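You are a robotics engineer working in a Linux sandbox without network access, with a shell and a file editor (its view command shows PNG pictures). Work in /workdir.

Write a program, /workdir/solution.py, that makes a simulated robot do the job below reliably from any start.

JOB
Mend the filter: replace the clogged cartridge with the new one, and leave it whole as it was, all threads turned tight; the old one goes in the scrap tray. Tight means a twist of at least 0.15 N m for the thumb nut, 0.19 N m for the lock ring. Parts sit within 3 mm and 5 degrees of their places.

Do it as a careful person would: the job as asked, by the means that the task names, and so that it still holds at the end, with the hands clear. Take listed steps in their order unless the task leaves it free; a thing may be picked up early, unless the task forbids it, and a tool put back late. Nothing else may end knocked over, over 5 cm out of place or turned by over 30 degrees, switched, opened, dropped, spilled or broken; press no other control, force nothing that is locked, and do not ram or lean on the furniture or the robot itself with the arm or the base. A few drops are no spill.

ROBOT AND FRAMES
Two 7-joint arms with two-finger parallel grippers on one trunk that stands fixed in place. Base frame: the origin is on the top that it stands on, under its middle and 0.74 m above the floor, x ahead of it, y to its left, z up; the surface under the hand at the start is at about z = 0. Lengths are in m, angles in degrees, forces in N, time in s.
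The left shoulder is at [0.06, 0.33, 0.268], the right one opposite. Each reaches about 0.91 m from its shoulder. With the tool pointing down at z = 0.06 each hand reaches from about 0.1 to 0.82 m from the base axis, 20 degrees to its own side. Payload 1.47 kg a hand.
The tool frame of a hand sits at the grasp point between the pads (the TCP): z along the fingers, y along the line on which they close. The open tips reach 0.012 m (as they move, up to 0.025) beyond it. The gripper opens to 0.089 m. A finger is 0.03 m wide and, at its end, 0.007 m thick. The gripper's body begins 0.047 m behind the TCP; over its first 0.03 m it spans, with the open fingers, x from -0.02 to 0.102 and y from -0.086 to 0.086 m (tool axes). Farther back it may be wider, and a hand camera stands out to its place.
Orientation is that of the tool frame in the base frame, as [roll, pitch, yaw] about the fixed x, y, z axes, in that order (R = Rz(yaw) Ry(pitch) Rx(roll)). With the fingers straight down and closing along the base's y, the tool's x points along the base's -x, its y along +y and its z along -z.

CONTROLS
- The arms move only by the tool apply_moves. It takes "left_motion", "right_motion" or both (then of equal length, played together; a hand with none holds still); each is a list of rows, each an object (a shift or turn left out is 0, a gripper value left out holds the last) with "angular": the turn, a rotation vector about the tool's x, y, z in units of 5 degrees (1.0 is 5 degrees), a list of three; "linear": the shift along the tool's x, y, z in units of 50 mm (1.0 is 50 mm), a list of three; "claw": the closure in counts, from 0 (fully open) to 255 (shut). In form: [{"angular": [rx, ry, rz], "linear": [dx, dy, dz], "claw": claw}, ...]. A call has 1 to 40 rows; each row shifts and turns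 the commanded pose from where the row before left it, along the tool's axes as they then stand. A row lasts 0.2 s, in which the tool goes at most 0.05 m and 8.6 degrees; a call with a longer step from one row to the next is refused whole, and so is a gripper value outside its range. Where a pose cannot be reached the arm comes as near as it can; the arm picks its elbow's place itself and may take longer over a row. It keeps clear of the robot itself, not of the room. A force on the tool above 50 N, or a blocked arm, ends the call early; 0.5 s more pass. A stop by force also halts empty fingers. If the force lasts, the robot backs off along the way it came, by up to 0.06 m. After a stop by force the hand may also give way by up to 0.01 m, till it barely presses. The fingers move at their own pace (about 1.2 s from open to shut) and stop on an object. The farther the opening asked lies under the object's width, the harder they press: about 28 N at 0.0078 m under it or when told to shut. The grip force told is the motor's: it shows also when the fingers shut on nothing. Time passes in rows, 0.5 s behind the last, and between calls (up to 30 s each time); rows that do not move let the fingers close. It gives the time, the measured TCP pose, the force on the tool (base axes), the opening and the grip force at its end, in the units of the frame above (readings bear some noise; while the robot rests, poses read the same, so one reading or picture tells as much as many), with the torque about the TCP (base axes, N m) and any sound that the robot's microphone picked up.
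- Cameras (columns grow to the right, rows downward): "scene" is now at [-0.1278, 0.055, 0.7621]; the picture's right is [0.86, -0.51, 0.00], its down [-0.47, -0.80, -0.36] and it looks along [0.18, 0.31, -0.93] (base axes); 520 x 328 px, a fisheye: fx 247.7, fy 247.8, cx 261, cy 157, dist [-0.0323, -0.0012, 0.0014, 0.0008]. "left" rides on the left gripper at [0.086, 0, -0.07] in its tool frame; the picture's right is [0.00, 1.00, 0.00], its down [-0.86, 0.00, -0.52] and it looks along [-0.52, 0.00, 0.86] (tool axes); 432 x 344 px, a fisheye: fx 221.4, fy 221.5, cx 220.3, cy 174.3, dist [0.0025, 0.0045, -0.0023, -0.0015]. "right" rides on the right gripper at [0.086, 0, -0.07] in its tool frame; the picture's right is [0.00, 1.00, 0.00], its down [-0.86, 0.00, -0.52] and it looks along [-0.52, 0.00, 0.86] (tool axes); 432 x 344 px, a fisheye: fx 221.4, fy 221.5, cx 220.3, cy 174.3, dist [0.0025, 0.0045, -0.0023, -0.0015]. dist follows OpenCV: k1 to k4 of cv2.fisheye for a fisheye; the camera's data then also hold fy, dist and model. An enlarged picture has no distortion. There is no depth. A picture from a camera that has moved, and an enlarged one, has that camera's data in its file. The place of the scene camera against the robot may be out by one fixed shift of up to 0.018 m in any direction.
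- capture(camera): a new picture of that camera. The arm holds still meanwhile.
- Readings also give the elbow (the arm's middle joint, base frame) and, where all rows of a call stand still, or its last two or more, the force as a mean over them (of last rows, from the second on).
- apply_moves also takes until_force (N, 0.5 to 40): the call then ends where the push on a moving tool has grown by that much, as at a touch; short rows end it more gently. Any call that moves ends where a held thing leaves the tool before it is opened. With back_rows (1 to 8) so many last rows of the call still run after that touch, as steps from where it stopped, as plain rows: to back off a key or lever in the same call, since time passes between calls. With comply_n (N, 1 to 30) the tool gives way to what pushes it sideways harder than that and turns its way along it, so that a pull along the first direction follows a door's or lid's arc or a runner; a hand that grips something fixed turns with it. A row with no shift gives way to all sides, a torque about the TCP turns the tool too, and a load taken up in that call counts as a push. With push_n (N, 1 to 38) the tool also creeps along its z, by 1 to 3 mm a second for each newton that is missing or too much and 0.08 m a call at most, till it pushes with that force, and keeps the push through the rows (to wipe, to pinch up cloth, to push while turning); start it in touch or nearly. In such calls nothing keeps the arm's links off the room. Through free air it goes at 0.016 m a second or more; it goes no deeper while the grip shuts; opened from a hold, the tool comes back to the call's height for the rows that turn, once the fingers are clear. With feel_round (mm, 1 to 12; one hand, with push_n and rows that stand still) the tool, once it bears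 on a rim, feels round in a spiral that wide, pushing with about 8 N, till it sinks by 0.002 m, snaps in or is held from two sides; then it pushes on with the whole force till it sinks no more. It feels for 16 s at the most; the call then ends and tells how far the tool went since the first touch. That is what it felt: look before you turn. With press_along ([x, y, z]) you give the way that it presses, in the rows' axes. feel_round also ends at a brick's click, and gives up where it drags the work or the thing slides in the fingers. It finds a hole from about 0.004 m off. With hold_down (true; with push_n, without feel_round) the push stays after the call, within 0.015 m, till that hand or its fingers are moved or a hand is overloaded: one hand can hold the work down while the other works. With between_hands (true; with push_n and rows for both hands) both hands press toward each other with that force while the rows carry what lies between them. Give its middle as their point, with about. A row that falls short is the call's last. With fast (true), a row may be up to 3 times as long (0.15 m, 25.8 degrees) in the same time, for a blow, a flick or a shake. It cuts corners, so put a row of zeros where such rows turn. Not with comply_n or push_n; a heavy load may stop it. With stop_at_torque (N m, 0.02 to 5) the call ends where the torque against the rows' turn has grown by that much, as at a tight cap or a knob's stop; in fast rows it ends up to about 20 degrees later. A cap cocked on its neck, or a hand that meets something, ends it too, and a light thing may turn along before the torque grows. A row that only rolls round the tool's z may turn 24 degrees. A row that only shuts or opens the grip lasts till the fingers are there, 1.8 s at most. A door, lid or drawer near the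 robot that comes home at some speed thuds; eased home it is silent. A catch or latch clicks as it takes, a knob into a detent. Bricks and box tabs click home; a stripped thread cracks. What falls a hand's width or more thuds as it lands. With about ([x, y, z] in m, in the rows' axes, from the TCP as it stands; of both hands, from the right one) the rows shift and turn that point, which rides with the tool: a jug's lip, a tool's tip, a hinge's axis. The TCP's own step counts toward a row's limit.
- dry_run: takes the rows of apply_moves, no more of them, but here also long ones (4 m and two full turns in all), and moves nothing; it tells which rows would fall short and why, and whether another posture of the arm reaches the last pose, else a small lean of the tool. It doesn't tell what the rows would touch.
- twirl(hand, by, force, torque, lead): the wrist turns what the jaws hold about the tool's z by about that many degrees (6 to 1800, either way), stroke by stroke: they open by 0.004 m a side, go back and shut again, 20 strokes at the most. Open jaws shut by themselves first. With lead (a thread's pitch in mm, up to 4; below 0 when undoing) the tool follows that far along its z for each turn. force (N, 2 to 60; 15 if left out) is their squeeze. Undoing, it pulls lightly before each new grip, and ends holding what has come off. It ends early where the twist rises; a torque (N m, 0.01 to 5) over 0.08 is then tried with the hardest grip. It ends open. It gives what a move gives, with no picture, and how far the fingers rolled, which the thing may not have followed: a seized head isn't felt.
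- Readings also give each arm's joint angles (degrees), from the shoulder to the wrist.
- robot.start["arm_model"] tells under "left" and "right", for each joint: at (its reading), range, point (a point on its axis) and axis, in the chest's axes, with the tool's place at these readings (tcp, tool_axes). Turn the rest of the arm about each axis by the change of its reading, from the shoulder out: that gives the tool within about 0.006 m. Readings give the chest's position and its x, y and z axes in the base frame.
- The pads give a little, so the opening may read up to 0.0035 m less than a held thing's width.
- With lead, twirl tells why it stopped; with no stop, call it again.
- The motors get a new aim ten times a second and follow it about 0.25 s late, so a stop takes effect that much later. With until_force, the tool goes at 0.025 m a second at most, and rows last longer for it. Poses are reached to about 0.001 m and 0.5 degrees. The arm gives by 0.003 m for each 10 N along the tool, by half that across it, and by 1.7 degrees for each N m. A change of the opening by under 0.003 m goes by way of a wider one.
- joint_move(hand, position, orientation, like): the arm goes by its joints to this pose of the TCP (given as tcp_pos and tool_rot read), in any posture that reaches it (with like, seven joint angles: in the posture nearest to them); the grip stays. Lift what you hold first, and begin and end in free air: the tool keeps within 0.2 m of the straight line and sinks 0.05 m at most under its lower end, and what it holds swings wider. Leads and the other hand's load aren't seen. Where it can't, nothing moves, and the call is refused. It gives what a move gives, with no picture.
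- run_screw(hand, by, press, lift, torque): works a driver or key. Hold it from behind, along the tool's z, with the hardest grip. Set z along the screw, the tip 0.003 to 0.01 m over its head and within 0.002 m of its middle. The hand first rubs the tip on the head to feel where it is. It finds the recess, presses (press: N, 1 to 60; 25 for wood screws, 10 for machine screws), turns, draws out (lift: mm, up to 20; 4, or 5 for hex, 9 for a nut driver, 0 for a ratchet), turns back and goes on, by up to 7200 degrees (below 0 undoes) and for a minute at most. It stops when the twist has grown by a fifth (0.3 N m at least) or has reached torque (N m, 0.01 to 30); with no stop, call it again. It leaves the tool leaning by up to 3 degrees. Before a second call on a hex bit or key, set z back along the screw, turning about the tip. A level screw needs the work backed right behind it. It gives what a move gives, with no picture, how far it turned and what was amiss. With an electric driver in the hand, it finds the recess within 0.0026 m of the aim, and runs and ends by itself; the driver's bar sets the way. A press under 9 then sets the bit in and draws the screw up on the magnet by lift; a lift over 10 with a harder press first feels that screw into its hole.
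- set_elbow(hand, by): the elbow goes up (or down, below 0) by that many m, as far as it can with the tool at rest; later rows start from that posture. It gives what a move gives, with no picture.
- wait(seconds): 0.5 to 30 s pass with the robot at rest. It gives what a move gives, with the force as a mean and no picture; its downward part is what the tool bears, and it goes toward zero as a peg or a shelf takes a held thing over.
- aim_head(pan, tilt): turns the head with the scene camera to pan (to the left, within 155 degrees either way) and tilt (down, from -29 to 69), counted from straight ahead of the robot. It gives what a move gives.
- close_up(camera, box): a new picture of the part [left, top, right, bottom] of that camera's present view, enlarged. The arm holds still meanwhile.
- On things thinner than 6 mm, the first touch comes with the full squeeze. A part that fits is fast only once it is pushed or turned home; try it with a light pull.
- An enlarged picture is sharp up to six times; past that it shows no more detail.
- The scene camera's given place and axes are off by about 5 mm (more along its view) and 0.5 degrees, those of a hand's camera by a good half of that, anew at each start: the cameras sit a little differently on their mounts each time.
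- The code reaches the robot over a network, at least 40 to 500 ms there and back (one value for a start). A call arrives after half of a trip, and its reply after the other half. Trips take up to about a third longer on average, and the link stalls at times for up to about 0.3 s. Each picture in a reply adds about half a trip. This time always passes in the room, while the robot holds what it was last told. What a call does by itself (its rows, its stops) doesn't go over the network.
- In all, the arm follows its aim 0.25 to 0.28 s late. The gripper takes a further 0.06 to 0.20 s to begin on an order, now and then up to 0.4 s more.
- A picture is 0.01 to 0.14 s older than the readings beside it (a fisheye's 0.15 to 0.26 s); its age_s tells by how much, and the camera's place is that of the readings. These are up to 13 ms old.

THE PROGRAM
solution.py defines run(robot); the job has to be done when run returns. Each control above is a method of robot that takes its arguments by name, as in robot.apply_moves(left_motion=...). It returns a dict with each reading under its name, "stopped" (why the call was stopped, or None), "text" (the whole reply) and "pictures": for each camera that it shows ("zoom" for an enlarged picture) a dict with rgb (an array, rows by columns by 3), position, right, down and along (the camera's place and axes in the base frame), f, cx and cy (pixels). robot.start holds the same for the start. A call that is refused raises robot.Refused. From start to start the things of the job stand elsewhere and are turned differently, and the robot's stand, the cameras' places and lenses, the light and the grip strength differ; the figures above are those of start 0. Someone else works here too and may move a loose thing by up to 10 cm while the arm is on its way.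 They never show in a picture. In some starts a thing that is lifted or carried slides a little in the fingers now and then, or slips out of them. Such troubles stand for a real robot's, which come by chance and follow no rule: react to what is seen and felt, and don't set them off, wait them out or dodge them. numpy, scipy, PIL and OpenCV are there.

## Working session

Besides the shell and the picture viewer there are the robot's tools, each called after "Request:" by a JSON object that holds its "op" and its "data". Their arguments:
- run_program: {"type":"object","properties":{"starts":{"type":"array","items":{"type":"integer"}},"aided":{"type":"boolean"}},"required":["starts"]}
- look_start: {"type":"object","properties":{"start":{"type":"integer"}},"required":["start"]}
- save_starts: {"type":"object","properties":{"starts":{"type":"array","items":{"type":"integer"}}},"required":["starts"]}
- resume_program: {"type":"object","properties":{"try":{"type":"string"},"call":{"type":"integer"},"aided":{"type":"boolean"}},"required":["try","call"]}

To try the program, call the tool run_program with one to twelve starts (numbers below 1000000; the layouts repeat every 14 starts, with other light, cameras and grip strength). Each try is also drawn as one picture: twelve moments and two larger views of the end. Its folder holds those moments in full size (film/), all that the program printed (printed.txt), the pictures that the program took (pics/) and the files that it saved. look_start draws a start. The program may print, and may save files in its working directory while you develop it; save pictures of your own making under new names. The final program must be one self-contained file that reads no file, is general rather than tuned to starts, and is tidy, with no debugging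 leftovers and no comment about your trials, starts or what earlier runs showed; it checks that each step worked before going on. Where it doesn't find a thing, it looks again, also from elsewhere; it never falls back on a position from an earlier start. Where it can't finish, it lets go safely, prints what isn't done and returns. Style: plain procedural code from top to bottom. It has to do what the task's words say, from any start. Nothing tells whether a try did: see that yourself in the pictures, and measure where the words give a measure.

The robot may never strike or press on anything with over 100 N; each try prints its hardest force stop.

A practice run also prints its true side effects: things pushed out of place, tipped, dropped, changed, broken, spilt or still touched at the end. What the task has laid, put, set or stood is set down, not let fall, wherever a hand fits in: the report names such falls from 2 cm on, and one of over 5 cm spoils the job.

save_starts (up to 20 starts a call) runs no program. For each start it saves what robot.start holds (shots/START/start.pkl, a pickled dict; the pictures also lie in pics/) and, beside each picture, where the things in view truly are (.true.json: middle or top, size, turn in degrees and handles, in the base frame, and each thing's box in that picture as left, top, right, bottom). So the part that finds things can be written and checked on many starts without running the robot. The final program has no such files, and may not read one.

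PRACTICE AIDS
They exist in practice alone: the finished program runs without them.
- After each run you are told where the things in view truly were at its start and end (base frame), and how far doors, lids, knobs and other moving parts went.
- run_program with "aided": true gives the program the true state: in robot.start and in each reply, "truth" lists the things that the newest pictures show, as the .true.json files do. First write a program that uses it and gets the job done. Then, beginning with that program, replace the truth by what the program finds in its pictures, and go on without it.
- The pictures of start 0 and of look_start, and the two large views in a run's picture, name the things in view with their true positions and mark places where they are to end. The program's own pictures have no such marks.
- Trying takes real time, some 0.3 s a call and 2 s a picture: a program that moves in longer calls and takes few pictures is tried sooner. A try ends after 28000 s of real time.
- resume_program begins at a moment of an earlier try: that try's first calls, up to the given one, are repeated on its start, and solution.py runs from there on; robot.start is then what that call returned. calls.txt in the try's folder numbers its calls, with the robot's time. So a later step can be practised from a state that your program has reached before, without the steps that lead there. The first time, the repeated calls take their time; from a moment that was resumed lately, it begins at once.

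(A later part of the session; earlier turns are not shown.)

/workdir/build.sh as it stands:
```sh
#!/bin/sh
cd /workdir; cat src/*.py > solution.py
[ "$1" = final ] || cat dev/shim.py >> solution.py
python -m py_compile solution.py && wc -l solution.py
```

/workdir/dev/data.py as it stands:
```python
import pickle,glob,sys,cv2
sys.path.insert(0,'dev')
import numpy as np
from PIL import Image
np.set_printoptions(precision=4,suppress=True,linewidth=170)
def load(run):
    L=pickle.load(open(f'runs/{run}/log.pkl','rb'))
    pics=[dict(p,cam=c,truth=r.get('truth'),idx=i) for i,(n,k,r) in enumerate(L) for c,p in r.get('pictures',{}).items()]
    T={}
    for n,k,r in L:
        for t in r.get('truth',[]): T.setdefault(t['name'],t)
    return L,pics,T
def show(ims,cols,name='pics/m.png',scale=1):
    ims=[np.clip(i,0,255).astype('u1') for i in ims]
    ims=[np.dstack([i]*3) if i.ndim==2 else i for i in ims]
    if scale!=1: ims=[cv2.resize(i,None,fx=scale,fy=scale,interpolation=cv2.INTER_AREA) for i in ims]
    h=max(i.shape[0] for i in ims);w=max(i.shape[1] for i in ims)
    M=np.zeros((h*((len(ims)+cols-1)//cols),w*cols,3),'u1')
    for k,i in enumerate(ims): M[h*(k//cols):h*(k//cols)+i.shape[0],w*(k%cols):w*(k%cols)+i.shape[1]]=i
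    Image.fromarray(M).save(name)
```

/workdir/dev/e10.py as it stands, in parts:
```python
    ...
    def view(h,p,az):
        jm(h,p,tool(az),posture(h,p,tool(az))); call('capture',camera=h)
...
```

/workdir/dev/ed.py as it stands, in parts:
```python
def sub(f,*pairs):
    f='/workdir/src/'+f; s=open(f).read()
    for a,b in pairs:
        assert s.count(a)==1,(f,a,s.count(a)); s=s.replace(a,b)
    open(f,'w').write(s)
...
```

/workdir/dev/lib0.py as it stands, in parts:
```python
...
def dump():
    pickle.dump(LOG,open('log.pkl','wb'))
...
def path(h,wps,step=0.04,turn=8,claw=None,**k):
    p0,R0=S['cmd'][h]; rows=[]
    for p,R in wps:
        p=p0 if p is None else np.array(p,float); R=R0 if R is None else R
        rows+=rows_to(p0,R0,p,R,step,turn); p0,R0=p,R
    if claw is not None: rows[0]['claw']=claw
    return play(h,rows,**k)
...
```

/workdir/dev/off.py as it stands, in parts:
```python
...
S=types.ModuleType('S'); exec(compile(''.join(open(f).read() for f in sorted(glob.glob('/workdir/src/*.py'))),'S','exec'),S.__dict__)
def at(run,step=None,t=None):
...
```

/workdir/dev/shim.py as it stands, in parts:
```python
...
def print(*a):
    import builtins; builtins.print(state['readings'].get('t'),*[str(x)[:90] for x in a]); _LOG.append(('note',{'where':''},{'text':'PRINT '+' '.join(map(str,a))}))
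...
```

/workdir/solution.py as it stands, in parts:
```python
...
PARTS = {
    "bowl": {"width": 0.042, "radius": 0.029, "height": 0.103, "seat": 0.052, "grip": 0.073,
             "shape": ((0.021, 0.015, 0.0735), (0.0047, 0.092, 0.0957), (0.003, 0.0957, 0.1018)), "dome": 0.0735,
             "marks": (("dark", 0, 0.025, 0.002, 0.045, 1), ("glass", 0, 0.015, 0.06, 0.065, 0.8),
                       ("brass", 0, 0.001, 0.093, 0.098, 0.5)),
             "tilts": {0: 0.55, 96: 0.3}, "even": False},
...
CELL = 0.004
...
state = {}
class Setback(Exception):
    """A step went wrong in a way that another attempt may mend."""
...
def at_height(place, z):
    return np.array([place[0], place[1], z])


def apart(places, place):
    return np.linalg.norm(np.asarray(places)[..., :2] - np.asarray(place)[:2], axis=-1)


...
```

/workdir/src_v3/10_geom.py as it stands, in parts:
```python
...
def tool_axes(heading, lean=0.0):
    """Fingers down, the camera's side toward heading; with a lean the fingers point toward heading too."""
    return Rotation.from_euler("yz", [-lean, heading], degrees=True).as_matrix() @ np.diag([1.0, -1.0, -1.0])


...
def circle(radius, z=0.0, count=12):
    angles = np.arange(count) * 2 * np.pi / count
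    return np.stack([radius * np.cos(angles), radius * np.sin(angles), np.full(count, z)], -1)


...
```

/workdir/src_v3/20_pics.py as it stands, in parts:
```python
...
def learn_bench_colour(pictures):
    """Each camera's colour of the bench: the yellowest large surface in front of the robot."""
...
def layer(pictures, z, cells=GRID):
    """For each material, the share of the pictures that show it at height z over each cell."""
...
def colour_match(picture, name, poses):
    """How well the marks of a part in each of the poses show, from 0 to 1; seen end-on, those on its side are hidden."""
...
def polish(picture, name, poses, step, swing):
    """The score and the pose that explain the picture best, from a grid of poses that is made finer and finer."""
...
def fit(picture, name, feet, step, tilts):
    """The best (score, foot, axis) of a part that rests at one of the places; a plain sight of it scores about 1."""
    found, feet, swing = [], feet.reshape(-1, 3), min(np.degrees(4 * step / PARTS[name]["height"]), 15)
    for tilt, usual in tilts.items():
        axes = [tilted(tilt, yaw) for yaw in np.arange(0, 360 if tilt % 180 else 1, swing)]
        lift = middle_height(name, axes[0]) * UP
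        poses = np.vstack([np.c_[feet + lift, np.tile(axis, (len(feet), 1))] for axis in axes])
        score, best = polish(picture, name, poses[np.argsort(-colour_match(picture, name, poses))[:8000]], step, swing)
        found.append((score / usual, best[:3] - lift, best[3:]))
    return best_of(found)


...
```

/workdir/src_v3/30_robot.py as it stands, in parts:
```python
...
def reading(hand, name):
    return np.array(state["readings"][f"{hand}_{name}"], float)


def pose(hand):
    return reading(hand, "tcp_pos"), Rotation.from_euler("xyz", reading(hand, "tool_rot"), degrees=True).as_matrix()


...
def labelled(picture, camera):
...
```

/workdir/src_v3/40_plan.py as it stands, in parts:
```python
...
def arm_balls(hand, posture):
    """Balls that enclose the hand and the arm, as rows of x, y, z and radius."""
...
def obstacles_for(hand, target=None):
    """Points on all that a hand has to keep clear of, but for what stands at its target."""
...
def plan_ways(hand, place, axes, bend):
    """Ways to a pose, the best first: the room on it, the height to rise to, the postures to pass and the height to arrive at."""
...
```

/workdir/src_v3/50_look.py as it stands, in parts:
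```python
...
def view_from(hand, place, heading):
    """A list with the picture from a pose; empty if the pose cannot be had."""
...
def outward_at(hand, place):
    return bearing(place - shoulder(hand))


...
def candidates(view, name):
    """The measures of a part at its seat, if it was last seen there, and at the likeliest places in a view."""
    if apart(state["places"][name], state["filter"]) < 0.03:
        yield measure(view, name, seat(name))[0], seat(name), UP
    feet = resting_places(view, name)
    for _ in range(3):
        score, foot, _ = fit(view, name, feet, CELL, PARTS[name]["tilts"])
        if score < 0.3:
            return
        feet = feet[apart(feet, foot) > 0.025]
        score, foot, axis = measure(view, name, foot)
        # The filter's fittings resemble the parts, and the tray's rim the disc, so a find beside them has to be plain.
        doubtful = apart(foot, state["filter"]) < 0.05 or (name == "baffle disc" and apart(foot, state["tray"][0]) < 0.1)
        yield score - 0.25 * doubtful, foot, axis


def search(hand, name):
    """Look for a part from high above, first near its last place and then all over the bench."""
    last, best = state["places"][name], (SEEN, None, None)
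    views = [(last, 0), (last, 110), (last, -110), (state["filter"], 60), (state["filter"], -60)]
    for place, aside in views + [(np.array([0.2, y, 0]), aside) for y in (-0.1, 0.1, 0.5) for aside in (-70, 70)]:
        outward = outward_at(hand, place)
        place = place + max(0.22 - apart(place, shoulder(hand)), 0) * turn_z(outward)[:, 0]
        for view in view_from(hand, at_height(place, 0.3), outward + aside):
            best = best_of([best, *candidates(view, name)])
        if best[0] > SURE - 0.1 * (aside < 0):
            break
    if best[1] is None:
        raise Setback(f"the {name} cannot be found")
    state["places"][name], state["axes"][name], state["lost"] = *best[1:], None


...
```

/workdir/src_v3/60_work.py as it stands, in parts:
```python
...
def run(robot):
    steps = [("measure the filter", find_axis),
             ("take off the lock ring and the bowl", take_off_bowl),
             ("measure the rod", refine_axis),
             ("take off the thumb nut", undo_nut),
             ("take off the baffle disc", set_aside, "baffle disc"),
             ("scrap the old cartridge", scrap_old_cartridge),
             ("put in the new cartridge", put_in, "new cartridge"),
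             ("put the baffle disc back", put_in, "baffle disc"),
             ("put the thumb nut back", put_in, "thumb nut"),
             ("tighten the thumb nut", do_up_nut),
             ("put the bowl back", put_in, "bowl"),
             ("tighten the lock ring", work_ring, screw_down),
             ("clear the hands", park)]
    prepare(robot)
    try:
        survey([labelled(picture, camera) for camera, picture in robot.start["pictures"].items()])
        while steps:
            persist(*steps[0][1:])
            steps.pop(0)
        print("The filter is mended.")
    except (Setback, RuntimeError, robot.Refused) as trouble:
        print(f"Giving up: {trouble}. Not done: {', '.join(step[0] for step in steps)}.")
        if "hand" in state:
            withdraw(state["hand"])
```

```bash
cd /workdir; cat dev/ed.py dev/off.py; free -g; nproc; df -h /workdir | tail -1; du -sh runs
```

```text
def sub(f,*pairs):
    f='/workdir/src/'+f; s=open(f).read()
    for a,b in pairs:
        assert s.count(a)==1,(f,a,s.count(a)); s=s.replace(a,b)
    open(f,'w').write(s)
def fn(f,name,text):
    import re
    f='/workdir/src/'+f; s=open(f).read(); a=s.index('def '+name+'(')
    m=re.search(r'\n\n\n(def |# ---|class )',s[a:]); b=a+m.start() if m else len(s)-1
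    s=s[:a]+text.strip('\n')+s[b:] if text else s[:a-3]+s[b:]
    open(f,'w').write(s)
import sys,os,glob; sys.path.insert(0,'/workdir/dev')
from data import *
import types
S=types.ModuleType('S'); exec(compile(''.join(open(f).read() for f in sorted(glob.glob('/workdir/src/*.py'))),'S','exec'),S.__dict__)
def at(run,step=None,t=None):
    L=pickle.load(open(f'/workdir/runs/{run}/log.pkl','rb')); rd={}
    for n,k,r in L:
        if n!='note':
            if t is not None and r.get('t',0)>t: break
            rd.update(r)
        if 'state' in k:
            S.state.clear(); S.state.update(k['state'])
            if k['n']==step: break
    S.state['readings']=rd
    return L
if os.environ.get('X'): exec(os.environ['X'],S.__dict__)
               total        used        free      shared  buff/cache   available
Mem:               3           0           3           0           0           3
Swap:              0           0           0
2
/dev/vda        252G  7.9G   74G  10% /
5.9G	runs
```

```bash
cd /workdir; grep -l "slipped" runs/*/printed.txt | while read f; do if ! grep -q INJECT $f; then echo $f $(grep slipped $f | tr '\n' ' '); fi; done
```

```text
runs/020_start5/printed.txt 638.2 Trying again: the thumb nut slipped out of the fingers.
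runs/021_start7/printed.txt 595.2 Trying again: the new cartridge slipped out of the fingers.
runs/027_start93/printed.txt 572.5 Trying again: the old cartridge slipped out of the fingers.
runs/032_start100/printed.txt 686.2 Trying again: the thumb nut slipped out of the fingers.
runs/032_start105/printed.txt 717.9 Trying again: the thumb nut slipped out of the fingers.
```

```bash
cd /workdir; cat > /tmp/e.py <<'EOF'
import sys; sys.path.insert(0,'/workdir/dev')
from ed import *
sub('20_pics.py',
('''        poses = np.vstack([np.c_[feet + lift, np.tile(axis, (len(feet), 1))] for axis in axes])
        score, best = polish(picture, name, poses[np.argsort(-colour_match(picture, name, poses))[:8000]], step, swing)
''','''        poses = [np.c_[feet + lift, np.tile(axis, (len(feet), 1))] for axis in axes]
        matches = np.concatenate([colour_match(picture, name, some) for some in poses])
        score, best = polish(picture, name, np.vstack(poses)[np.argsort(-matches)[:8000]], step, swing)
'''))
sub('50_look.py',
('''    """The measures of a part at its seat, if it was last seen there, and at the likeliest places in a view."""
    if apart(state["places"][name], state["filter"]) < 0.03:
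''','''    """The measures of a part at its seat, if it was last seen near that, and at the likeliest places in a view."""
    if apart([state["places"][name], view["position"]], state["filter"]).max() < 0.2:
'''),
('''    for _ in range(3):
        score, foot, _ = fit(view, name, feet, CELL, PARTS[name]["tilts"])
''','''    for _ in range(3 if len(feet) > 500 else 0):
        score, foot, _ = fit(view, name, feet, CELL, PARTS[name]["tilts"])
'''),
('''    for place, aside in views + [(np.array([0.2, y, 0]), aside) for y in (-0.1, 0.1, 0.5) for aside in (-70, 70)]:
''','''    views += [(np.array([0.2, y, 0]), aside) for y in (-0.1, 0.1, 0.5) for aside in (-70, 70)]
    for z, (place, aside) in product((0.3, 0.25), views):
'''),
('view_from(hand, at_height(place, 0.3), outward + aside)','view_from(hand, at_height(place, z), outward + aside)'),
('raise Setback(f"the {name} cannot be found")','raise RuntimeError(f"the {name} cannot be found")'))
sub('60_work.py',('except (Setback, RuntimeError, robot.Refused) as trouble:','except Exception as trouble:'))
EOF
python /tmp/e.py; ./build.sh final; awk 'length>130' solution.py | wc -l; python -m pyflakes solution.py 2>&1 | head
```

```text
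1516 solution.py
5
python3.13: No module named pyflakes
```

```bash
cd /workdir; cat > /tmp/e.py <<'EOF'
import sys; sys.path.insert(0,'/workdir/dev')
from ed import *
sub('50_look.py',
('''    for _ in range(3 if len(feet) > 500 else 0):
''','''    for _ in range(3):
        if len(feet) == 0:
            return
'''))
EOF
python /tmp/e.py; ./build.sh final; awk 'length>125 {print FILENAME": "FNR": "length}' src/*.py | wc -l;  awk 'length>120' src/*.py | wc -l
```

```text
1518 solution.py
16
36
```

Request:
{"op": "run_program", "data": {"starts": [126,127,128,129,130,131,132,133,134,135,136,137]}}

```text
start 126: the program ran to its end; ended at 1282 s after 696 calls; force stops 0; side effects: none; picture: runs/034_start126/film.png
truly, at the start (base frame, m): cartridge middle [0.255, 0.126, 0.022], turned -27.0 degrees; baffle disc middle [0.277, 0.26, 0.106], turned -90.0 degrees; filter bowl middle [0.277, 0.26, 0.104], turned -90.0 degrees; thumb nut middle [0.277, 0.26, 0.118], turned -90.0 degrees; lock ring middle [0.277, 0.26, 0.053], turned -90.0 degrees; clogged cartridge middle [0.277, 0.26, 0.079], turned -90.0 degrees; scrap tray top [0.248, 0.46, 0.004], turned 159.0 degrees; filter leaflet middle [0.473, 0.14, 0.133], turned -77.0 degrees; scrap tray middle [0.248, 0.46, 0.018], turned 159.0 degrees; round locating stop middle [0.259, -0.16, 0.014], turned -90.0 degrees; spacer sleeve middle [0.329, -0.205, 0.016], turned -90.0 degrees
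truly, at the end (base frame, m): cartridge middle [0.277, 0.259, 0.079], turned -27.0 degrees; baffle disc middle [0.278, 0.26, 0.106], turned -90.0 degrees; filter bowl middle [0.277, 0.259, 0.104], turned -91.0 degrees; thumb nut middle [0.277, 0.26, 0.118], turned 42.0 degrees; lock ring middle [0.277, 0.26, 0.052], turned -143.0 degrees; clogged cartridge middle [0.253, 0.468, 0.026], turned -104.0 degrees; scrap tray top [0.248, 0.46, 0.004], turned 159.0 degrees; spacer sleeve middle [0.329, -0.265, 0.016], turned -90.0 degrees; rest pad middle [0.261, -0.277, 0.006], turned -90.0 degrees; spacer sleeve middle [0.329, -0.205, 0.016], turned -90.0 degrees; rest pad middle [0.261, -0.219, 0.006], turned -90.0 degrees; filter leaflet middle [0.473, 0.14, 0.133], turned -77.0 degrees; round locating stop middle [0.259, -0.16, 0.014], turned -90.0 degrees; pine rail blank middle [0.184, -0.203, 0.01], turned -90.0 degrees; scrap tray middle [0.248, 0.46, 0.018], turned 159.0 degrees; jig leaflet middle [0.555, -0.495, 0.133], turned -90.0 degrees
The filter is mended.

start 127: the program ran to its end; ended at 1276 s after 767 calls; force stops 0; side effects: none; picture: runs/034_start127/film.png
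truly, at the start (base frame, m): cartridge middle [0.205, 0.36, 0.022], turned 71.0 degrees; baffle disc middle [0.277, 0.26, 0.106], turned -90.0 degrees; filter bowl middle [0.277, 0.26, 0.104], turned -90.0 degrees; thumb nut middle [0.277, 0.26, 0.118], turned -90.0 degrees; lock ring middle [0.277, 0.26, 0.053], turned -90.0 degrees; clogged cartridge middle [0.277, 0.26, 0.079], turned -90.0 degrees; scrap tray top [0.147, 0.494, 0.004], turned -103.0 degrees; filter leaflet middle [0.458, 0.377, 0.133], turned -79.0 degrees; scrap tray middle [0.147, 0.494, 0.018], turned -103.0 degrees; round locating stop middle [0.259, -0.16, 0.014], turned -90.0 degrees; spacer sleeve middle [0.329, -0.205, 0.016], turned -90.0 degrees
truly, at the end (base frame, m): cartridge middle [0.277, 0.26, 0.079], turned 70.0 degrees; baffle disc middle [0.277, 0.26, 0.106], turned -91.0 degrees; filter bowl middle [0.277, 0.26, 0.104], turned -132.0 degrees; thumb nut middle [0.277, 0.26, 0.118], turned 34.0 degrees; lock ring middle [0.277, 0.26, 0.052], turned -161.0 degrees; clogged cartridge middle [0.151, 0.496, 0.026], turned -61.0 degrees; scrap tray top [0.147, 0.494, 0.004], turned -103.0 degrees; filter leaflet middle [0.458, 0.377, 0.133], turned -79.0 degrees; spacer sleeve middle [0.329, -0.265, 0.016], turned -90.0 degrees; rest pad middle [0.261, -0.277, 0.006], turned -90.0 degrees; spacer sleeve middle [0.329, -0.205, 0.016], turned -90.0 degrees; rest pad middle [0.261, -0.219, 0.006], turned -90.0 degrees; round locating stop middle [0.259, -0.16, 0.014], turned -90.0 degrees; pine rail blank middle [0.184, -0.203, 0.01], turned -90.0 degrees; scrap tray middle [0.147, 0.494, 0.018], turned -103.0 degrees; jig leaflet middle [0.556, -0.495, 0.133], turned -90.0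 degrees
The filter is mended.

start 128: the program ran to its end; ended at 1425 s after 708 calls; force stops 0; side effects: none; picture: runs/034_start128/film.png
truly, at the start (base frame, m): cartridge middle [0.144, 0.222, 0.022], turned -176.0 degrees; baffle disc middle [0.277, 0.16, 0.106], turned -90.0 degrees; filter bowl middle [0.277, 0.16, 0.104], turned -90.0 degrees; thumb nut middle [0.277, 0.16, 0.118], turned -90.0 degrees; lock ring middle [0.277, 0.16, 0.053], turned -90.0 degrees; clogged cartridge middle [0.277, 0.16, 0.079], turned -90.0 degrees; scrap tray top [0.273, 0.338, 0.004], turned 97.0 degrees; filter leaflet middle [0.538, 0.16, 0.133], turned -84.0 degrees; scrap tray middle [0.273, 0.338, 0.018], turned 97.0 degrees
truly, at the end (base frame, m): cartridge middle [0.277, 0.16, 0.079], turned -145.0 degrees; baffle disc middle [0.277, 0.16, 0.106], turned -135.0 degrees; filter bowl middle [0.277, 0.159, 0.104], turned -90.0 degrees; thumb nut middle [0.277, 0.16, 0.118], turned 8.0 degrees; lock ring middle [0.277, 0.16, 0.052], turned -142.0 degrees; clogged cartridge middle [0.277, 0.339, 0.026], turned -47.0 degrees; scrap tray top [0.273, 0.338, 0.004], turned 97.0 degrees; spacer sleeve middle [0.329, -0.305, 0.016], turned -90.0 degrees; round locating stop middle [0.259, -0.26, 0.014], turned -90.0 degrees; scrap tray middle [0.273, 0.338, 0.018], turned 97.0 degrees; spacer sleeve middle [0.329, -0.365, 0.016], turned -90.0 degrees; rest pad middle [0.261, -0.319, 0.006], turned -90.0 degrees; rest pad middle [0.261, -0.377, 0.006], turned -90.0 degrees; pine rail blank middle [0.184, -0.303, 0.01], turned -90.0 degrees; filter leaflet middle [0.538, 0.16, 0.133], turned -84.0 degrees
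The filter is mended.

start 129: the program ran to its end; ended at 1320 s after 684 calls; force stops 0; side effects: none; picture: runs/034_start129/film.png
truly, at the start (base frame, m): cartridge middle [0.344, 0.337, 0.022], turned 122.0 degrees; baffle disc middle [0.277, 0.26, 0.106], turned -90.0 degrees; filter bowl middle [0.277, 0.26, 0.104], turned -90.0 degrees; thumb nut middle [0.277, 0.26, 0.118], turned -90.0 degrees; lock ring middle [0.277, 0.26, 0.053], turned -90.0 degrees; clogged cartridge middle [0.277, 0.26, 0.079], turned -90.0 degrees; scrap tray top [0.215, 0.421, 0.004], turned 172.0 degrees; filter leaflet middle [0.538, 0.296, 0.133], turned -95.0 degrees; scrap tray middle [0.215, 0.421, 0.018], turned 172.0 degrees; round locating stop middle [0.259, -0.16, 0.014], turned -90.0 degrees
truly, at the end (base frame, m): cartridge middle [0.277, 0.259, 0.079], turned 122.0 degrees; baffle disc middle [0.277, 0.26, 0.106], turned -91.0 degrees; filter bowl middle [0.277, 0.259, 0.104], turned -90.0 degrees; thumb nut middle [0.277, 0.26, 0.118], turned 40.0 degrees; lock ring middle [0.277, 0.26, 0.052], turned -135.0 degrees; clogged cartridge middle [0.221, 0.425, 0.026], turned -7.0 degrees; scrap tray top [0.215, 0.421, 0.004], turned 172.0 degrees; spacer sleeve middle [0.329, -0.265, 0.016], turned -90.0 degrees; rest pad middle [0.261, -0.277, 0.006], turned -90.0 degrees; spacer sleeve middle [0.329, -0.205, 0.016], turned -90.0 degrees; rest pad middle [0.261, -0.219, 0.006], turned -90.0 degrees; round locating stop middle [0.259, -0.16, 0.014], turned -90.0 degrees; filter leaflet middle [0.538, 0.296, 0.133], turned -95.0 degrees; scrap tray middle [0.215, 0.421, 0.018], turned 172.0 degrees; pine rail blank middle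 [0.184, -0.203, 0.01], turned -90.0 degrees; jig leaflet middle [0.555, -0.495, 0.133], turned -90.0 degrees
The filter is mended.

start 130: the program ran to its end; ended at 1209 s after 724 calls; force stops 0; side effects: none; picture: runs/034_start130/film.png
truly, at the start (base frame, m): cartridge middle [0.27, 0.149, 0.022], turned -174.0 degrees; baffle disc middle [0.277, 0.26, 0.106], turned -90.0 degrees; filter bowl middle [0.277, 0.26, 0.104], turned -90.0 degrees; thumb nut middle [0.277, 0.26, 0.118], turned -90.0 degrees; lock ring middle [0.277, 0.26, 0.053], turned -90.0 degrees; clogged cartridge middle [0.277, 0.26, 0.079], turned -90.0 degrees; scrap tray top [0.182, 0.441, 0.004], turned -68.0 degrees; filter leaflet middle [0.503, 0.229, 0.133], turned -103.0 degrees; round locating stop middle [0.259, -0.16, 0.014], turned -90.0 degrees; spacer sleeve middle [0.329, -0.205, 0.016], turned -90.0 degrees; scrap tray middle [0.182, 0.441, 0.018], turned -68.0 degrees; rest pad middle [0.261, -0.219, 0.006], turned -90.0 degrees
truly, at the end (base frame, m): cartridge middle [0.277, 0.26, 0.079], turned -175.0 degrees; baffle disc middle [0.277, 0.26, 0.106], turned -90.0 degrees; filter bowl middle [0.277, 0.26, 0.104], turned -90.0 degrees; thumb nut middle [0.277, 0.26, 0.118], turned 37.0 degrees; lock ring middle [0.277, 0.26, 0.052], turned -142.0 degrees; clogged cartridge middle [0.184, 0.44, 0.026], turned -30.0 degrees; scrap tray top [0.182, 0.441, 0.004], turned -68.0 degrees; spacer sleeve middle [0.329, -0.265, 0.016], turned -90.0 degrees; rest pad middle [0.261, -0.277, 0.006], turned -90.0 degrees; filter leaflet middle [0.503, 0.229, 0.133], turned -103.0 degrees; spacer sleeve middle [0.329, -0.205, 0.016], turned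 -90.0 degrees; rest pad middle [0.261, -0.219, 0.006], turned -90.0 degrees; round locating stop middle [0.259, -0.16, 0.014], turned -90.0 degrees; pine rail blank middle [0.184, -0.203, 0.01], turned -90.0 degrees; scrap tray middle [0.182, 0.441, 0.018], turned -68.0 degrees; jig leaflet middle [0.555, -0.495, 0.133], turned -90.0 degrees
Trying again: the fingers did not get hold of the thumb nut.
The filter is mended.

start 131: the program ran to its end; ended at 1214 s after 681 calls; force stops 0; side effects: none; picture: runs/034_start131/film.png
truly, at the start (base frame, m): cartridge middle [0.1, 0.19, 0.022], turned -37.0 degrees; baffle disc middle [0.277, 0.16, 0.106], turned -90.0 degrees; filter bowl middle [0.277, 0.16, 0.104], turned -90.0 degrees; thumb nut middle [0.277, 0.16, 0.118], turned -90.0 degrees; lock ring middle [0.277, 0.16, 0.053], turned -90.0 degrees; clogged cartridge middle [0.277, 0.16, 0.079], turned -90.0 degrees; scrap tray top [0.292, 0.319, 0.004], turned 158.0 degrees; filter leaflet middle [0.541, 0.184, 0.133], turned -76.0 degrees; scrap tray middle [0.292, 0.319, 0.018], turned 158.0 degrees
truly, at the end (base frame, m): cartridge middle [0.277, 0.16, 0.079], turned -7.0 degrees; baffle disc middle [0.277, 0.16, 0.106], turned -75.0 degrees; filter bowl middle [0.277, 0.16, 0.104], turned -90.0 degrees; thumb nut middle [0.277, 0.16, 0.118], turned 38.0 degrees; lock ring middle [0.277, 0.16, 0.052], turned -98.0 degrees; clogged cartridge middle [0.296, 0.324, 0.026], turned -90.0 degrees; scrap tray top [0.292, 0.319, 0.004], turned 158.0 degrees; spacer sleeve middle [0.329, -0.305, 0.016], turned -90.0 degrees; round locating stop middle [0.259, -0.26, 0.014], turned -90.0 degrees; scrap tray middle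 [0.292, 0.319, 0.018], turned 158.0 degrees; spacer sleeve middle [0.329, -0.365, 0.016], turned -90.0 degrees; rest pad middle [0.261, -0.319, 0.006], turned -90.0 degrees; rest pad middle [0.261, -0.377, 0.006], turned -90.0 degrees; pine rail blank middle [0.184, -0.303, 0.01], turned -90.0 degrees; filter leaflet middle [0.541, 0.184, 0.133], turned -76.0 degrees
The filter is mended.

start 132: the program ran to its end; ended at 1333 s after 648 calls; force stops 0; side effects: none; picture: runs/034_start132/film.png
truly, at the start (base frame, m): cartridge middle [0.134, 0.082, 0.022], turned -13.0 degrees; baffle disc middle [0.238, 0.059, 0.106], turned -135.0 degrees; filter bowl middle [0.238, 0.059, 0.104], turned -135.0 degrees; thumb nut middle [0.238, 0.059, 0.118], turned -135.0 degrees; lock ring middle [0.238, 0.059, 0.053], turned -135.0 degrees; clogged cartridge middle [0.238, 0.059, 0.079], turned -135.0 degrees; scrap tray top [0.214, 0.282, 0.004], turned 171.0 degrees; filter leaflet middle [0.489, -0.013, 0.133], turned -148.0 degrees; scrap tray middle [0.214, 0.282, 0.018], turned 171.0 degrees
truly, at the end (base frame, m): cartridge middle [0.239, 0.058, 0.079], turned -13.0 degrees; baffle disc middle [0.238, 0.058, 0.106], turned -154.0 degrees; filter bowl middle [0.238, 0.058, 0.104], turned -133.0 degrees; thumb nut middle [0.238, 0.059, 0.118], turned 3.0 degrees; lock ring middle [0.238, 0.059, 0.052], turned -162.0 degrees; clogged cartridge middle [0.216, 0.289, 0.026], turned -105.0 degrees; scrap tray top [0.214, 0.282, 0.004], turned 171.0 degrees; scrap tray middle [0.214, 0.282, 0.018], turned 171.0 degrees; filter leaflet middle [0.489, -0.013, 0.133], turned -148.0 degrees
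The filter is mended.

start 133: the program ran to its end; ended at 1335 s after 706 calls; force stops 0; side effects: none; picture: runs/034_start133/film.png
truly, at the start (base frame, m): cartridge middle [0.176, 0.235, 0.022], turned 106.0 degrees; baffle disc middle [0.277, 0.16, 0.106], turned -90.0 degrees; filter bowl middle [0.277, 0.16, 0.104], turned -90.0 degrees; thumb nut middle [0.277, 0.16, 0.118], turned -90.0 degrees; lock ring middle [0.277, 0.16, 0.053], turned -90.0 degrees; clogged cartridge middle [0.277, 0.16, 0.079], turned -90.0 degrees; scrap tray top [0.244, 0.387, 0.004], turned -85.0 degrees; filter leaflet middle [0.521, 0.165, 0.133], turned -70.0 degrees; scrap tray middle [0.244, 0.387, 0.018], turned -85.0 degrees
truly, at the end (base frame, m): cartridge middle [0.277, 0.16, 0.079], turned 120.0 degrees; baffle disc middle [0.277, 0.16, 0.106], turned -90.0 degrees; filter bowl middle [0.277, 0.16, 0.104], turned -90.0 degrees; thumb nut middle [0.277, 0.16, 0.118], turned 40.0 degrees; lock ring middle [0.277, 0.16, 0.052], turned -135.0 degrees; clogged cartridge middle [0.247, 0.387, 0.026], turned -31.0 degrees; scrap tray top [0.244, 0.387, 0.004], turned -85.0 degrees; spacer sleeve middle [0.329, -0.305, 0.016], turned -90.0 degrees; round locating stop middle [0.259, -0.26, 0.014], turned -90.0 degrees; spacer sleeve middle [0.329, -0.365, 0.016], turned -90.0 degrees; rest pad middle [0.261, -0.319, 0.006], turned -90.0 degrees; rest pad middle [0.261, -0.377, 0.006], turned -90.0 degrees; pine rail blank middle [0.184, -0.303, 0.01], turned -90.0 degrees; scrap tray middle [0.244, 0.387, 0.018], turned -85.0 degrees; filter leaflet middle [0.521, 0.165, 0.133], turned -70.0 degrees
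The filter is mended.

start 134: the program ran to its end; ended at 1063 s after 593 calls; force stops 0; side effects: none; picture: runs/034_start134/film.png
truly, at the start (base frame, m): cartridge middle [0.264, 0.229, 0.022], turned 44.0 degrees; baffle disc middle [0.277, 0.11, 0.106], turned -90.0 degrees; filter bowl middle [0.277, 0.11, 0.104], turned -90.0 degrees; thumb nut middle [0.277, 0.11, 0.118], turned -90.0 degrees; lock ring middle [0.277, 0.11, 0.053], turned -90.0 degrees; clogged cartridge middle [0.277, 0.11, 0.079], turned -90.0 degrees; scrap tray top [0.264, 0.379, 0.004], turned -86.0 degrees; scrap tray middle [0.264, 0.379, 0.018], turned -86.0 degrees; filter leaflet middle [0.538, 0.196, 0.133], turned -85.0 degrees
truly, at the end (base frame, m): cartridge middle [0.277, 0.11, 0.079], turned 28.0 degrees; baffle disc middle [0.277, 0.109, 0.106], turned -90.0 degrees; filter bowl middle [0.277, 0.109, 0.104], turned -90.0 degrees; thumb nut middle [0.277, 0.11, 0.118], turned 2.0 degrees; lock ring middle [0.277, 0.11, 0.052], turned -124.0 degrees; clogged cartridge middle [0.273, 0.389, 0.026], turned -30.0 degrees; scrap tray top [0.264, 0.379, 0.004], turned -86.0 degrees; round locating stop middle [0.259, -0.31, 0.014], turned -90.0 degrees; spacer sleeve middle [0.329, -0.355, 0.016], turned -90.0 degrees; scrap tray middle [0.264, 0.379, 0.018], turned -86.0 degrees; rest pad middle [0.261, -0.369, 0.006], turned -90.0 degrees; spacer sleeve middle [0.329, -0.415, 0.016], turned -90.0 degrees; pine rail blank middle [0.184, -0.353, 0.01], turned -90.0 degrees; rest pad middle [0.261, -0.427, 0.006], turned -90.0 degrees; filter leaflet middle [0.538, 0.196, 0.133], turned -85.0 degrees
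The filter is mended.

start 135: the program ran to its end; ended at 1456 s after 771 calls; force stops 0; side effects: none; picture: runs/034_start135/film.png
truly, at the start (base frame, m): cartridge middle [0.276, 0.045, 0.022], turned 34.0 degrees; baffle disc middle [0.277, 0.16, 0.106], turned -90.0 degrees; filter bowl middle [0.277, 0.16, 0.104], turned -90.0 degrees; thumb nut middle [0.277, 0.16, 0.118], turned -90.0 degrees; lock ring middle [0.277, 0.16, 0.053], turned -90.0 degrees; clogged cartridge middle [0.277, 0.16, 0.079], turned -90.0 degrees; scrap tray top [0.219, 0.358, 0.004], turned -150.0 degrees; filter leaflet middle [0.531, 0.101, 0.133], turned -79.0 degrees; scrap tray middle [0.219, 0.358, 0.018], turned -150.0 degrees
truly, at the end (base frame, m): cartridge middle [0.277, 0.16, 0.079], turned 33.0 degrees; baffle disc middle [0.278, 0.16, 0.106], turned -91.0 degrees; filter bowl middle [0.277, 0.16, 0.104], turned -88.0 degrees; thumb nut middle [0.277, 0.16, 0.118], turned -153.0 degrees; lock ring middle [0.277, 0.16, 0.052], turned -131.0 degrees; clogged cartridge middle [0.221, 0.363, 0.026], turned -63.0 degrees; scrap tray top [0.219, 0.358, 0.004], turned -150.0 degrees; spacer sleeve middle [0.329, -0.305, 0.016], turned -90.0 degrees; round locating stop middle [0.259, -0.26, 0.014], turned -90.0 degrees; spacer sleeve middle [0.329, -0.365, 0.016], turned -90.0 degrees; rest pad middle [0.261, -0.319, 0.006], turned -90.0 degrees; scrap tray middle [0.219, 0.358, 0.018], turned -150.0 degrees; rest pad middle [0.261, -0.377, 0.006], turned -90.0 degrees; pine rail blank middle [0.184, -0.303, 0.01], turned -90.0 degrees; filter leaflet middle [0.531, 0.101, 0.133], turned -79.0 degrees
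Trying again: the thumb nut slipped out of the fingers.
The filter is mended.

start 136: the simulator could not run this start; take another

start 137: the program ran to its end; ended at 86 s after 30 calls; force stops 0; side effects: none; picture: runs/034_start137/film.png
truly, at the start (base frame, m): cartridge middle [0.086, 0.048, 0.022], turned -67.0 degrees; baffle disc middle [0.168, -0.012, 0.106], turned -135.0 degrees; filter bowl middle [0.168, -0.012, 0.104], turned -135.0 degrees; thumb nut middle [0.168, -0.012, 0.118], turned -135.0 degrees; lock ring middle [0.168, -0.012, 0.053], turned -135.0 degrees; clogged cartridge middle [0.168, -0.012, 0.079], turned -135.0 degrees; scrap tray top [0.243, 0.253, 0.004], turned -106.0 degrees; filter leaflet middle [0.388, -0.059, 0.133], turned -144.0 degrees; scrap tray middle [0.243, 0.253, 0.018], turned -106.0 degrees
truly, at the end (base frame, m): cartridge middle [0.086, 0.048, 0.022], turned -67.0 degrees; baffle disc middle [0.168, -0.012, 0.106], turned -135.0 degrees; filter bowl middle [0.168, -0.012, 0.104], turned -135.0 degrees; thumb nut middle [0.168, -0.012, 0.118], turned -135.0 degrees; lock ring middle [0.168, -0.012, 0.053], turned -135.0 degrees; clogged cartridge middle [0.168, -0.012, 0.079], turned -135.0 degrees; scrap tray top [0.243, 0.253, 0.004], turned -106.0 degrees; filter leaflet middle [0.388, -0.059, 0.133], turned -144.0 degrees; scrap tray middle [0.243, 0.253, 0.018], turned -106.0 degrees
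Trying again: the arm finds no way to its goal.
Trying again: the arm finds no way to its goal.
Trying again: the arm finds no way to its goal.
Trying again: the arm finds no way to its goal.
Trying again: the arm finds no way to its goal.
Trying again: the arm finds no way to its goal.
Trying again: the arm finds no way to its goal.
Trying again: the arm finds no way to its goal.
Trying again: the arm finds no way to its goal.
Trying again: the arm finds no way to its goal.
Trying again: the arm finds no way to its goal.
Trying again: the arm finds no way to its goal.
Trying again: the arm finds no way to its goal.
Trying again: the arm finds no way to its goal.
Giving up: the arm finds no way to its goal. Not done: measure the filter, take off the lock ring and the bowl, measure the rod, take off the thumb nut, take off the baffle disc, scrap the old cartridge, put in the new cartridge, put the baffle disc back, put the thumb nut back, tighten the thumb nut, put the bowl back, tighten the lock ring, clear the hands.
```

```bash
cd /workdir; cp solution.py final_v4.py; rm -rf src_v4; cp -r src src_v4; ./build.sh; cat runs/034_start137/calls.txt | tr '\n' ';'; ls runs/034_start137/pics | head -80 | tr '\n' ' '
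```

```text
1563 solution.py
1 6.8 s joint_move;2 10.7 s apply_moves;3 11.9 s apply_moves;4 12.3 s capture;5 14.5 s joint_move;6 17.0 s apply_moves;7 18.1 s apply_moves;8 18.5 s capture;9 22.4 s joint_move;10 23.6 s apply_moves;11 24.0 s capture;12 26.7 s aim_head;13 27.1 s capture;14 30.7 s joint_move;15 31.9 s apply_moves;16 32.3 s capture;17 34.4 s aim_head;18 34.8 s capture;19 41.2 s joint_move;20 42.5 s apply_moves;21 42.9 s capture;22 45.2 s joint_move;23 46.5 s apply_moves;24 46.9 s capture;25 50.8 s joint_move;26 52.0 s apply_moves;27 52.4 s capture;28 54.5 s aim_head;29 54.9 s capture;30 86.2 s apply_moves;000_left.json 000_left.png 000_right.json 000_right.png 000_scene.json 000_scene.png 006_left.json 006_left.png 011_right.json 011_right.png 015_right.json 015_right.png 017_scene.json 017_scene.png 020_right.json 020_right.png 023_scene.json 023_scene.png 027_left.json 027_left.png 031_left.json 031_left.png 035_left.json 035_left.png 037_scene.json 037_scene.png 
```

Request:
{"op": "run_program", "data": {"starts": [137], "aided": true}}

```text
start 137: the program ran to its end; ended at 86 s after 30 calls; force stops 0; side effects: none; picture: runs/035_start137/film.png
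truly, at the start (base frame, m): cartridge middle [0.086, 0.048, 0.022], turned -67.0 degrees; baffle disc middle [0.168, -0.012, 0.106], turned -135.0 degrees; filter bowl middle [0.168, -0.012, 0.104], turned -135.0 degrees; thumb nut middle [0.168, -0.012, 0.118], turned -135.0 degrees; lock ring middle [0.168, -0.012, 0.053], turned -135.0 degrees; clogged cartridge middle [0.168, -0.012, 0.079], turned -135.0 degrees; scrap tray top [0.243, 0.253, 0.004], turned -106.0 degrees; filter leaflet middle [0.388, -0.059, 0.133], turned -144.0 degrees; scrap tray middle [0.243, 0.253, 0.018], turned -106.0 degrees
truly, at the end (base frame, m): cartridge middle [0.086, 0.048, 0.022], turned -67.0 degrees; baffle disc middle [0.168, -0.012, 0.106], turned -135.0 degrees; filter bowl middle [0.168, -0.012, 0.104], turned -135.0 degrees; thumb nut middle [0.168, -0.012, 0.118], turned -135.0 degrees; lock ring middle [0.168, -0.012, 0.053], turned -135.0 degrees; clogged cartridge middle [0.168, -0.012, 0.079], turned -135.0 degrees; scrap tray top [0.243, 0.253, 0.004], turned -106.0 degrees; filter leaflet middle [0.388, -0.059, 0.133], turned -144.0 degrees; scrap tray middle [0.243, 0.253, 0.018], turned -106.0 degrees
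54.2 Trying again: the arm finds no way to its goal.
54.2 Trying again: the arm finds no way to its goal.
54.2 Trying again: the arm finds no way to its goal.
54.2 Trying again: the arm finds no way to its goal.
54.2 Trying again: the arm finds no way to its goal.
54.2 Trying again: the arm finds no way to its goal.
54.2 Trying again: the arm finds no way to its goal.
54.2 Trying again: the arm finds no way to its goal.
54.2 Trying again: the arm finds no way to its goal.
54.2 Trying again: the arm finds no way to its goal.
54.2 Trying again: the arm finds no way to its goal.
54.2 Trying again: the arm finds no way to its goal.
54.2 Trying again: the arm finds no way to its goal.
54.2 Trying again: the arm finds no way to its goal.
54.2 Giving up: the arm finds no way to its goal. Not done: measure the filter, take off the lo
```

```bash
cd /workdir; cat > /tmp/a.py <<'EOF'
import sys; sys.path.insert(0,'/workdir/dev')
from off import *
L=at('035_start137',step=1)
st=S.state
print(st['filter'],st['tray'],st['places']['new cartridge'],st['hand'])
for h in S.HANDS: print(h,S.pose(h)[0],S.reading(h,'joint angles'))
h=st['hand']; ob=S.obstacles_for(h)
b=S.arm_balls(h,S.reading(h,'joint angles')); d,i=ob.query(b[:,:3]); k=np.argmin(d-b[:,3]); print((d-b[:,3])[k],b[k],ob.data[i[k]])
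for a in (-120,0,120):
    w=S.plan_ways(h,S.at_height(st['filter'],.215),S.tool_axes(S.outward_at(h,st['filter'])+a),1); print(a,[round(x[0],3) for x in w[:4]])
import cv2
im=np.dstack([st['free']*120]*3).astype(np.uint8)
for p in ob.data:
    i,j=int((p[0]+.3)/.004),int((p[1]+.8)/.004)
    if 0<=i<300 and 0<=j<400: im[i,j]=(0,255,0) if p[2]<.04 else (0,0,255) if p[2]>.3 else (255,128,0)
ims=[cv2.resize(im[::-1,::-1],None,fx=2,fy=2,interpolation=0)]
ims.append(np.vstack([cv2.resize(cv2.imread(f'runs/035_start137/pics/{n}.png'),(476,300)) for n in ('023_scene','017_scene')]))
cv2.imwrite('pics/m.png',np.hstack(ims))
EOF
python /tmp/a.py
```

```text
[ 0.168 -0.012  0.   ] [array([0.248, 0.252]), 72] [0.088 0.048 0.   ] left
left [0.27   0.0798 0.3497] [ 47.9 -29.3   1.5 124.3   0.8  84.9   4.1]
right [ 0.2801 -0.2998  0.3498] [   7.9  -49.9   -0.2  136.2    0.1   93.8 -102.2]
-0.05363740111998451 [0.0334 0.3584 0.3805 0.06  ] [0.036  0.3604 0.375 ]
-120 [np.float64(-0.015), np.float64(-0.02), np.float64(-0.036), np.float64(-0.047)]
0 [np.float64(-0.015), np.float64(-0.02), np.float64(-0.036), np.float64(-0.047)]
120 [np.float64(-0.015), np.float64(-0.02), np.float64(-0.036), np.float64(-0.047)]
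```

View /workdir/pics/m.png

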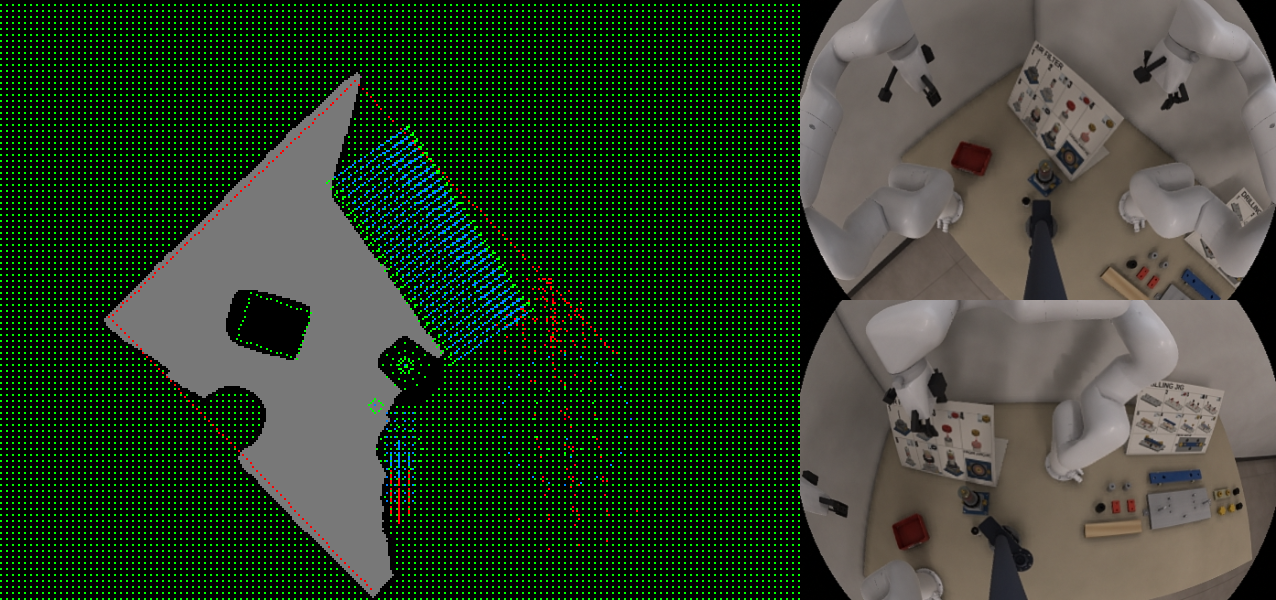

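```bash
cd /workdir; cat > dev/t_map.py <<'EOF'
import sys; sys.path.insert(0,'/workdir/dev')
from off import *
from scipy import ndimage
import cv2
out={}
for f in sorted(glob.glob('runs/0[23]*/log.pkl'))[::-1]:
    run=f.split('/')[1]; s=int(run.split('start')[1])
    if s in out: continue
    try: L=at(run,step=1)
    except Exception as e: continue
    if 'filter' not in S.state: continue
    pics=[]; rd={}
    S.state['camera shift']={h:np.zeros(3) for h in S.HANDS}
    for n,k,r in L:
        if n=='note':
            if 'state' in k: break
            continue
        rd.update(r); S.state['readings']=rd
        if n in('start','capture'): pics+=[S.labelled(p,c) for c,p in r['pictures'].items()]
    if len(pics)<8: continue
    S.learn_bench_colour(pics)
    out[s]=(S.layer(pics,0.0)['bench'],S.state['filter'],S.state['tray'],S.state['places']['new cartridge'])
    del L,pics
pickle.dump(out,open('/tmp/maps.pkl','wb')); print(len(out))
EOF
python dev/t_map.py; cat > /tmp/b.py <<'EOF'
import pickle,numpy as np,cv2
from scipy import ndimage
o=pickle.load(open('/tmp/maps.pkl','rb')); ims=[]
for s in sorted(o,key=lambda s:(s%14,s)):
    free=ndimage.binary_opening(o[s][0]>.5,iterations=2); p=ndimage.label(free)[0]; big=p==np.argmax(np.bincount(p[free]))
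    im=np.dstack([big*160,big*160,free*200]).astype(np.uint8)
    for q in ((0,0),(.06,.33),(.06,-.33)): cv2.circle(im,(int((q[1]+.8)/.004),int((q[0]+.3)/.004)),6,(0,255,0),-1)
    im=cv2.resize(im[::-1,::-1],(160,120),interpolation=cv2.INTER_AREA); cv2.putText(im,f'{s}',(2,12),0,.4,(255,255,255)); im[-1]=im[:,-1]=80; ims.append(im)
while len(ims)%9: ims.append(ims[0]*0)
cv2.imwrite('pics/m.png',np.vstack([np.hstack(ims[i:i+9]) for i in range(0,len(ims),9)]))
EOF
python /tmp/b.py
```

```text
76
```

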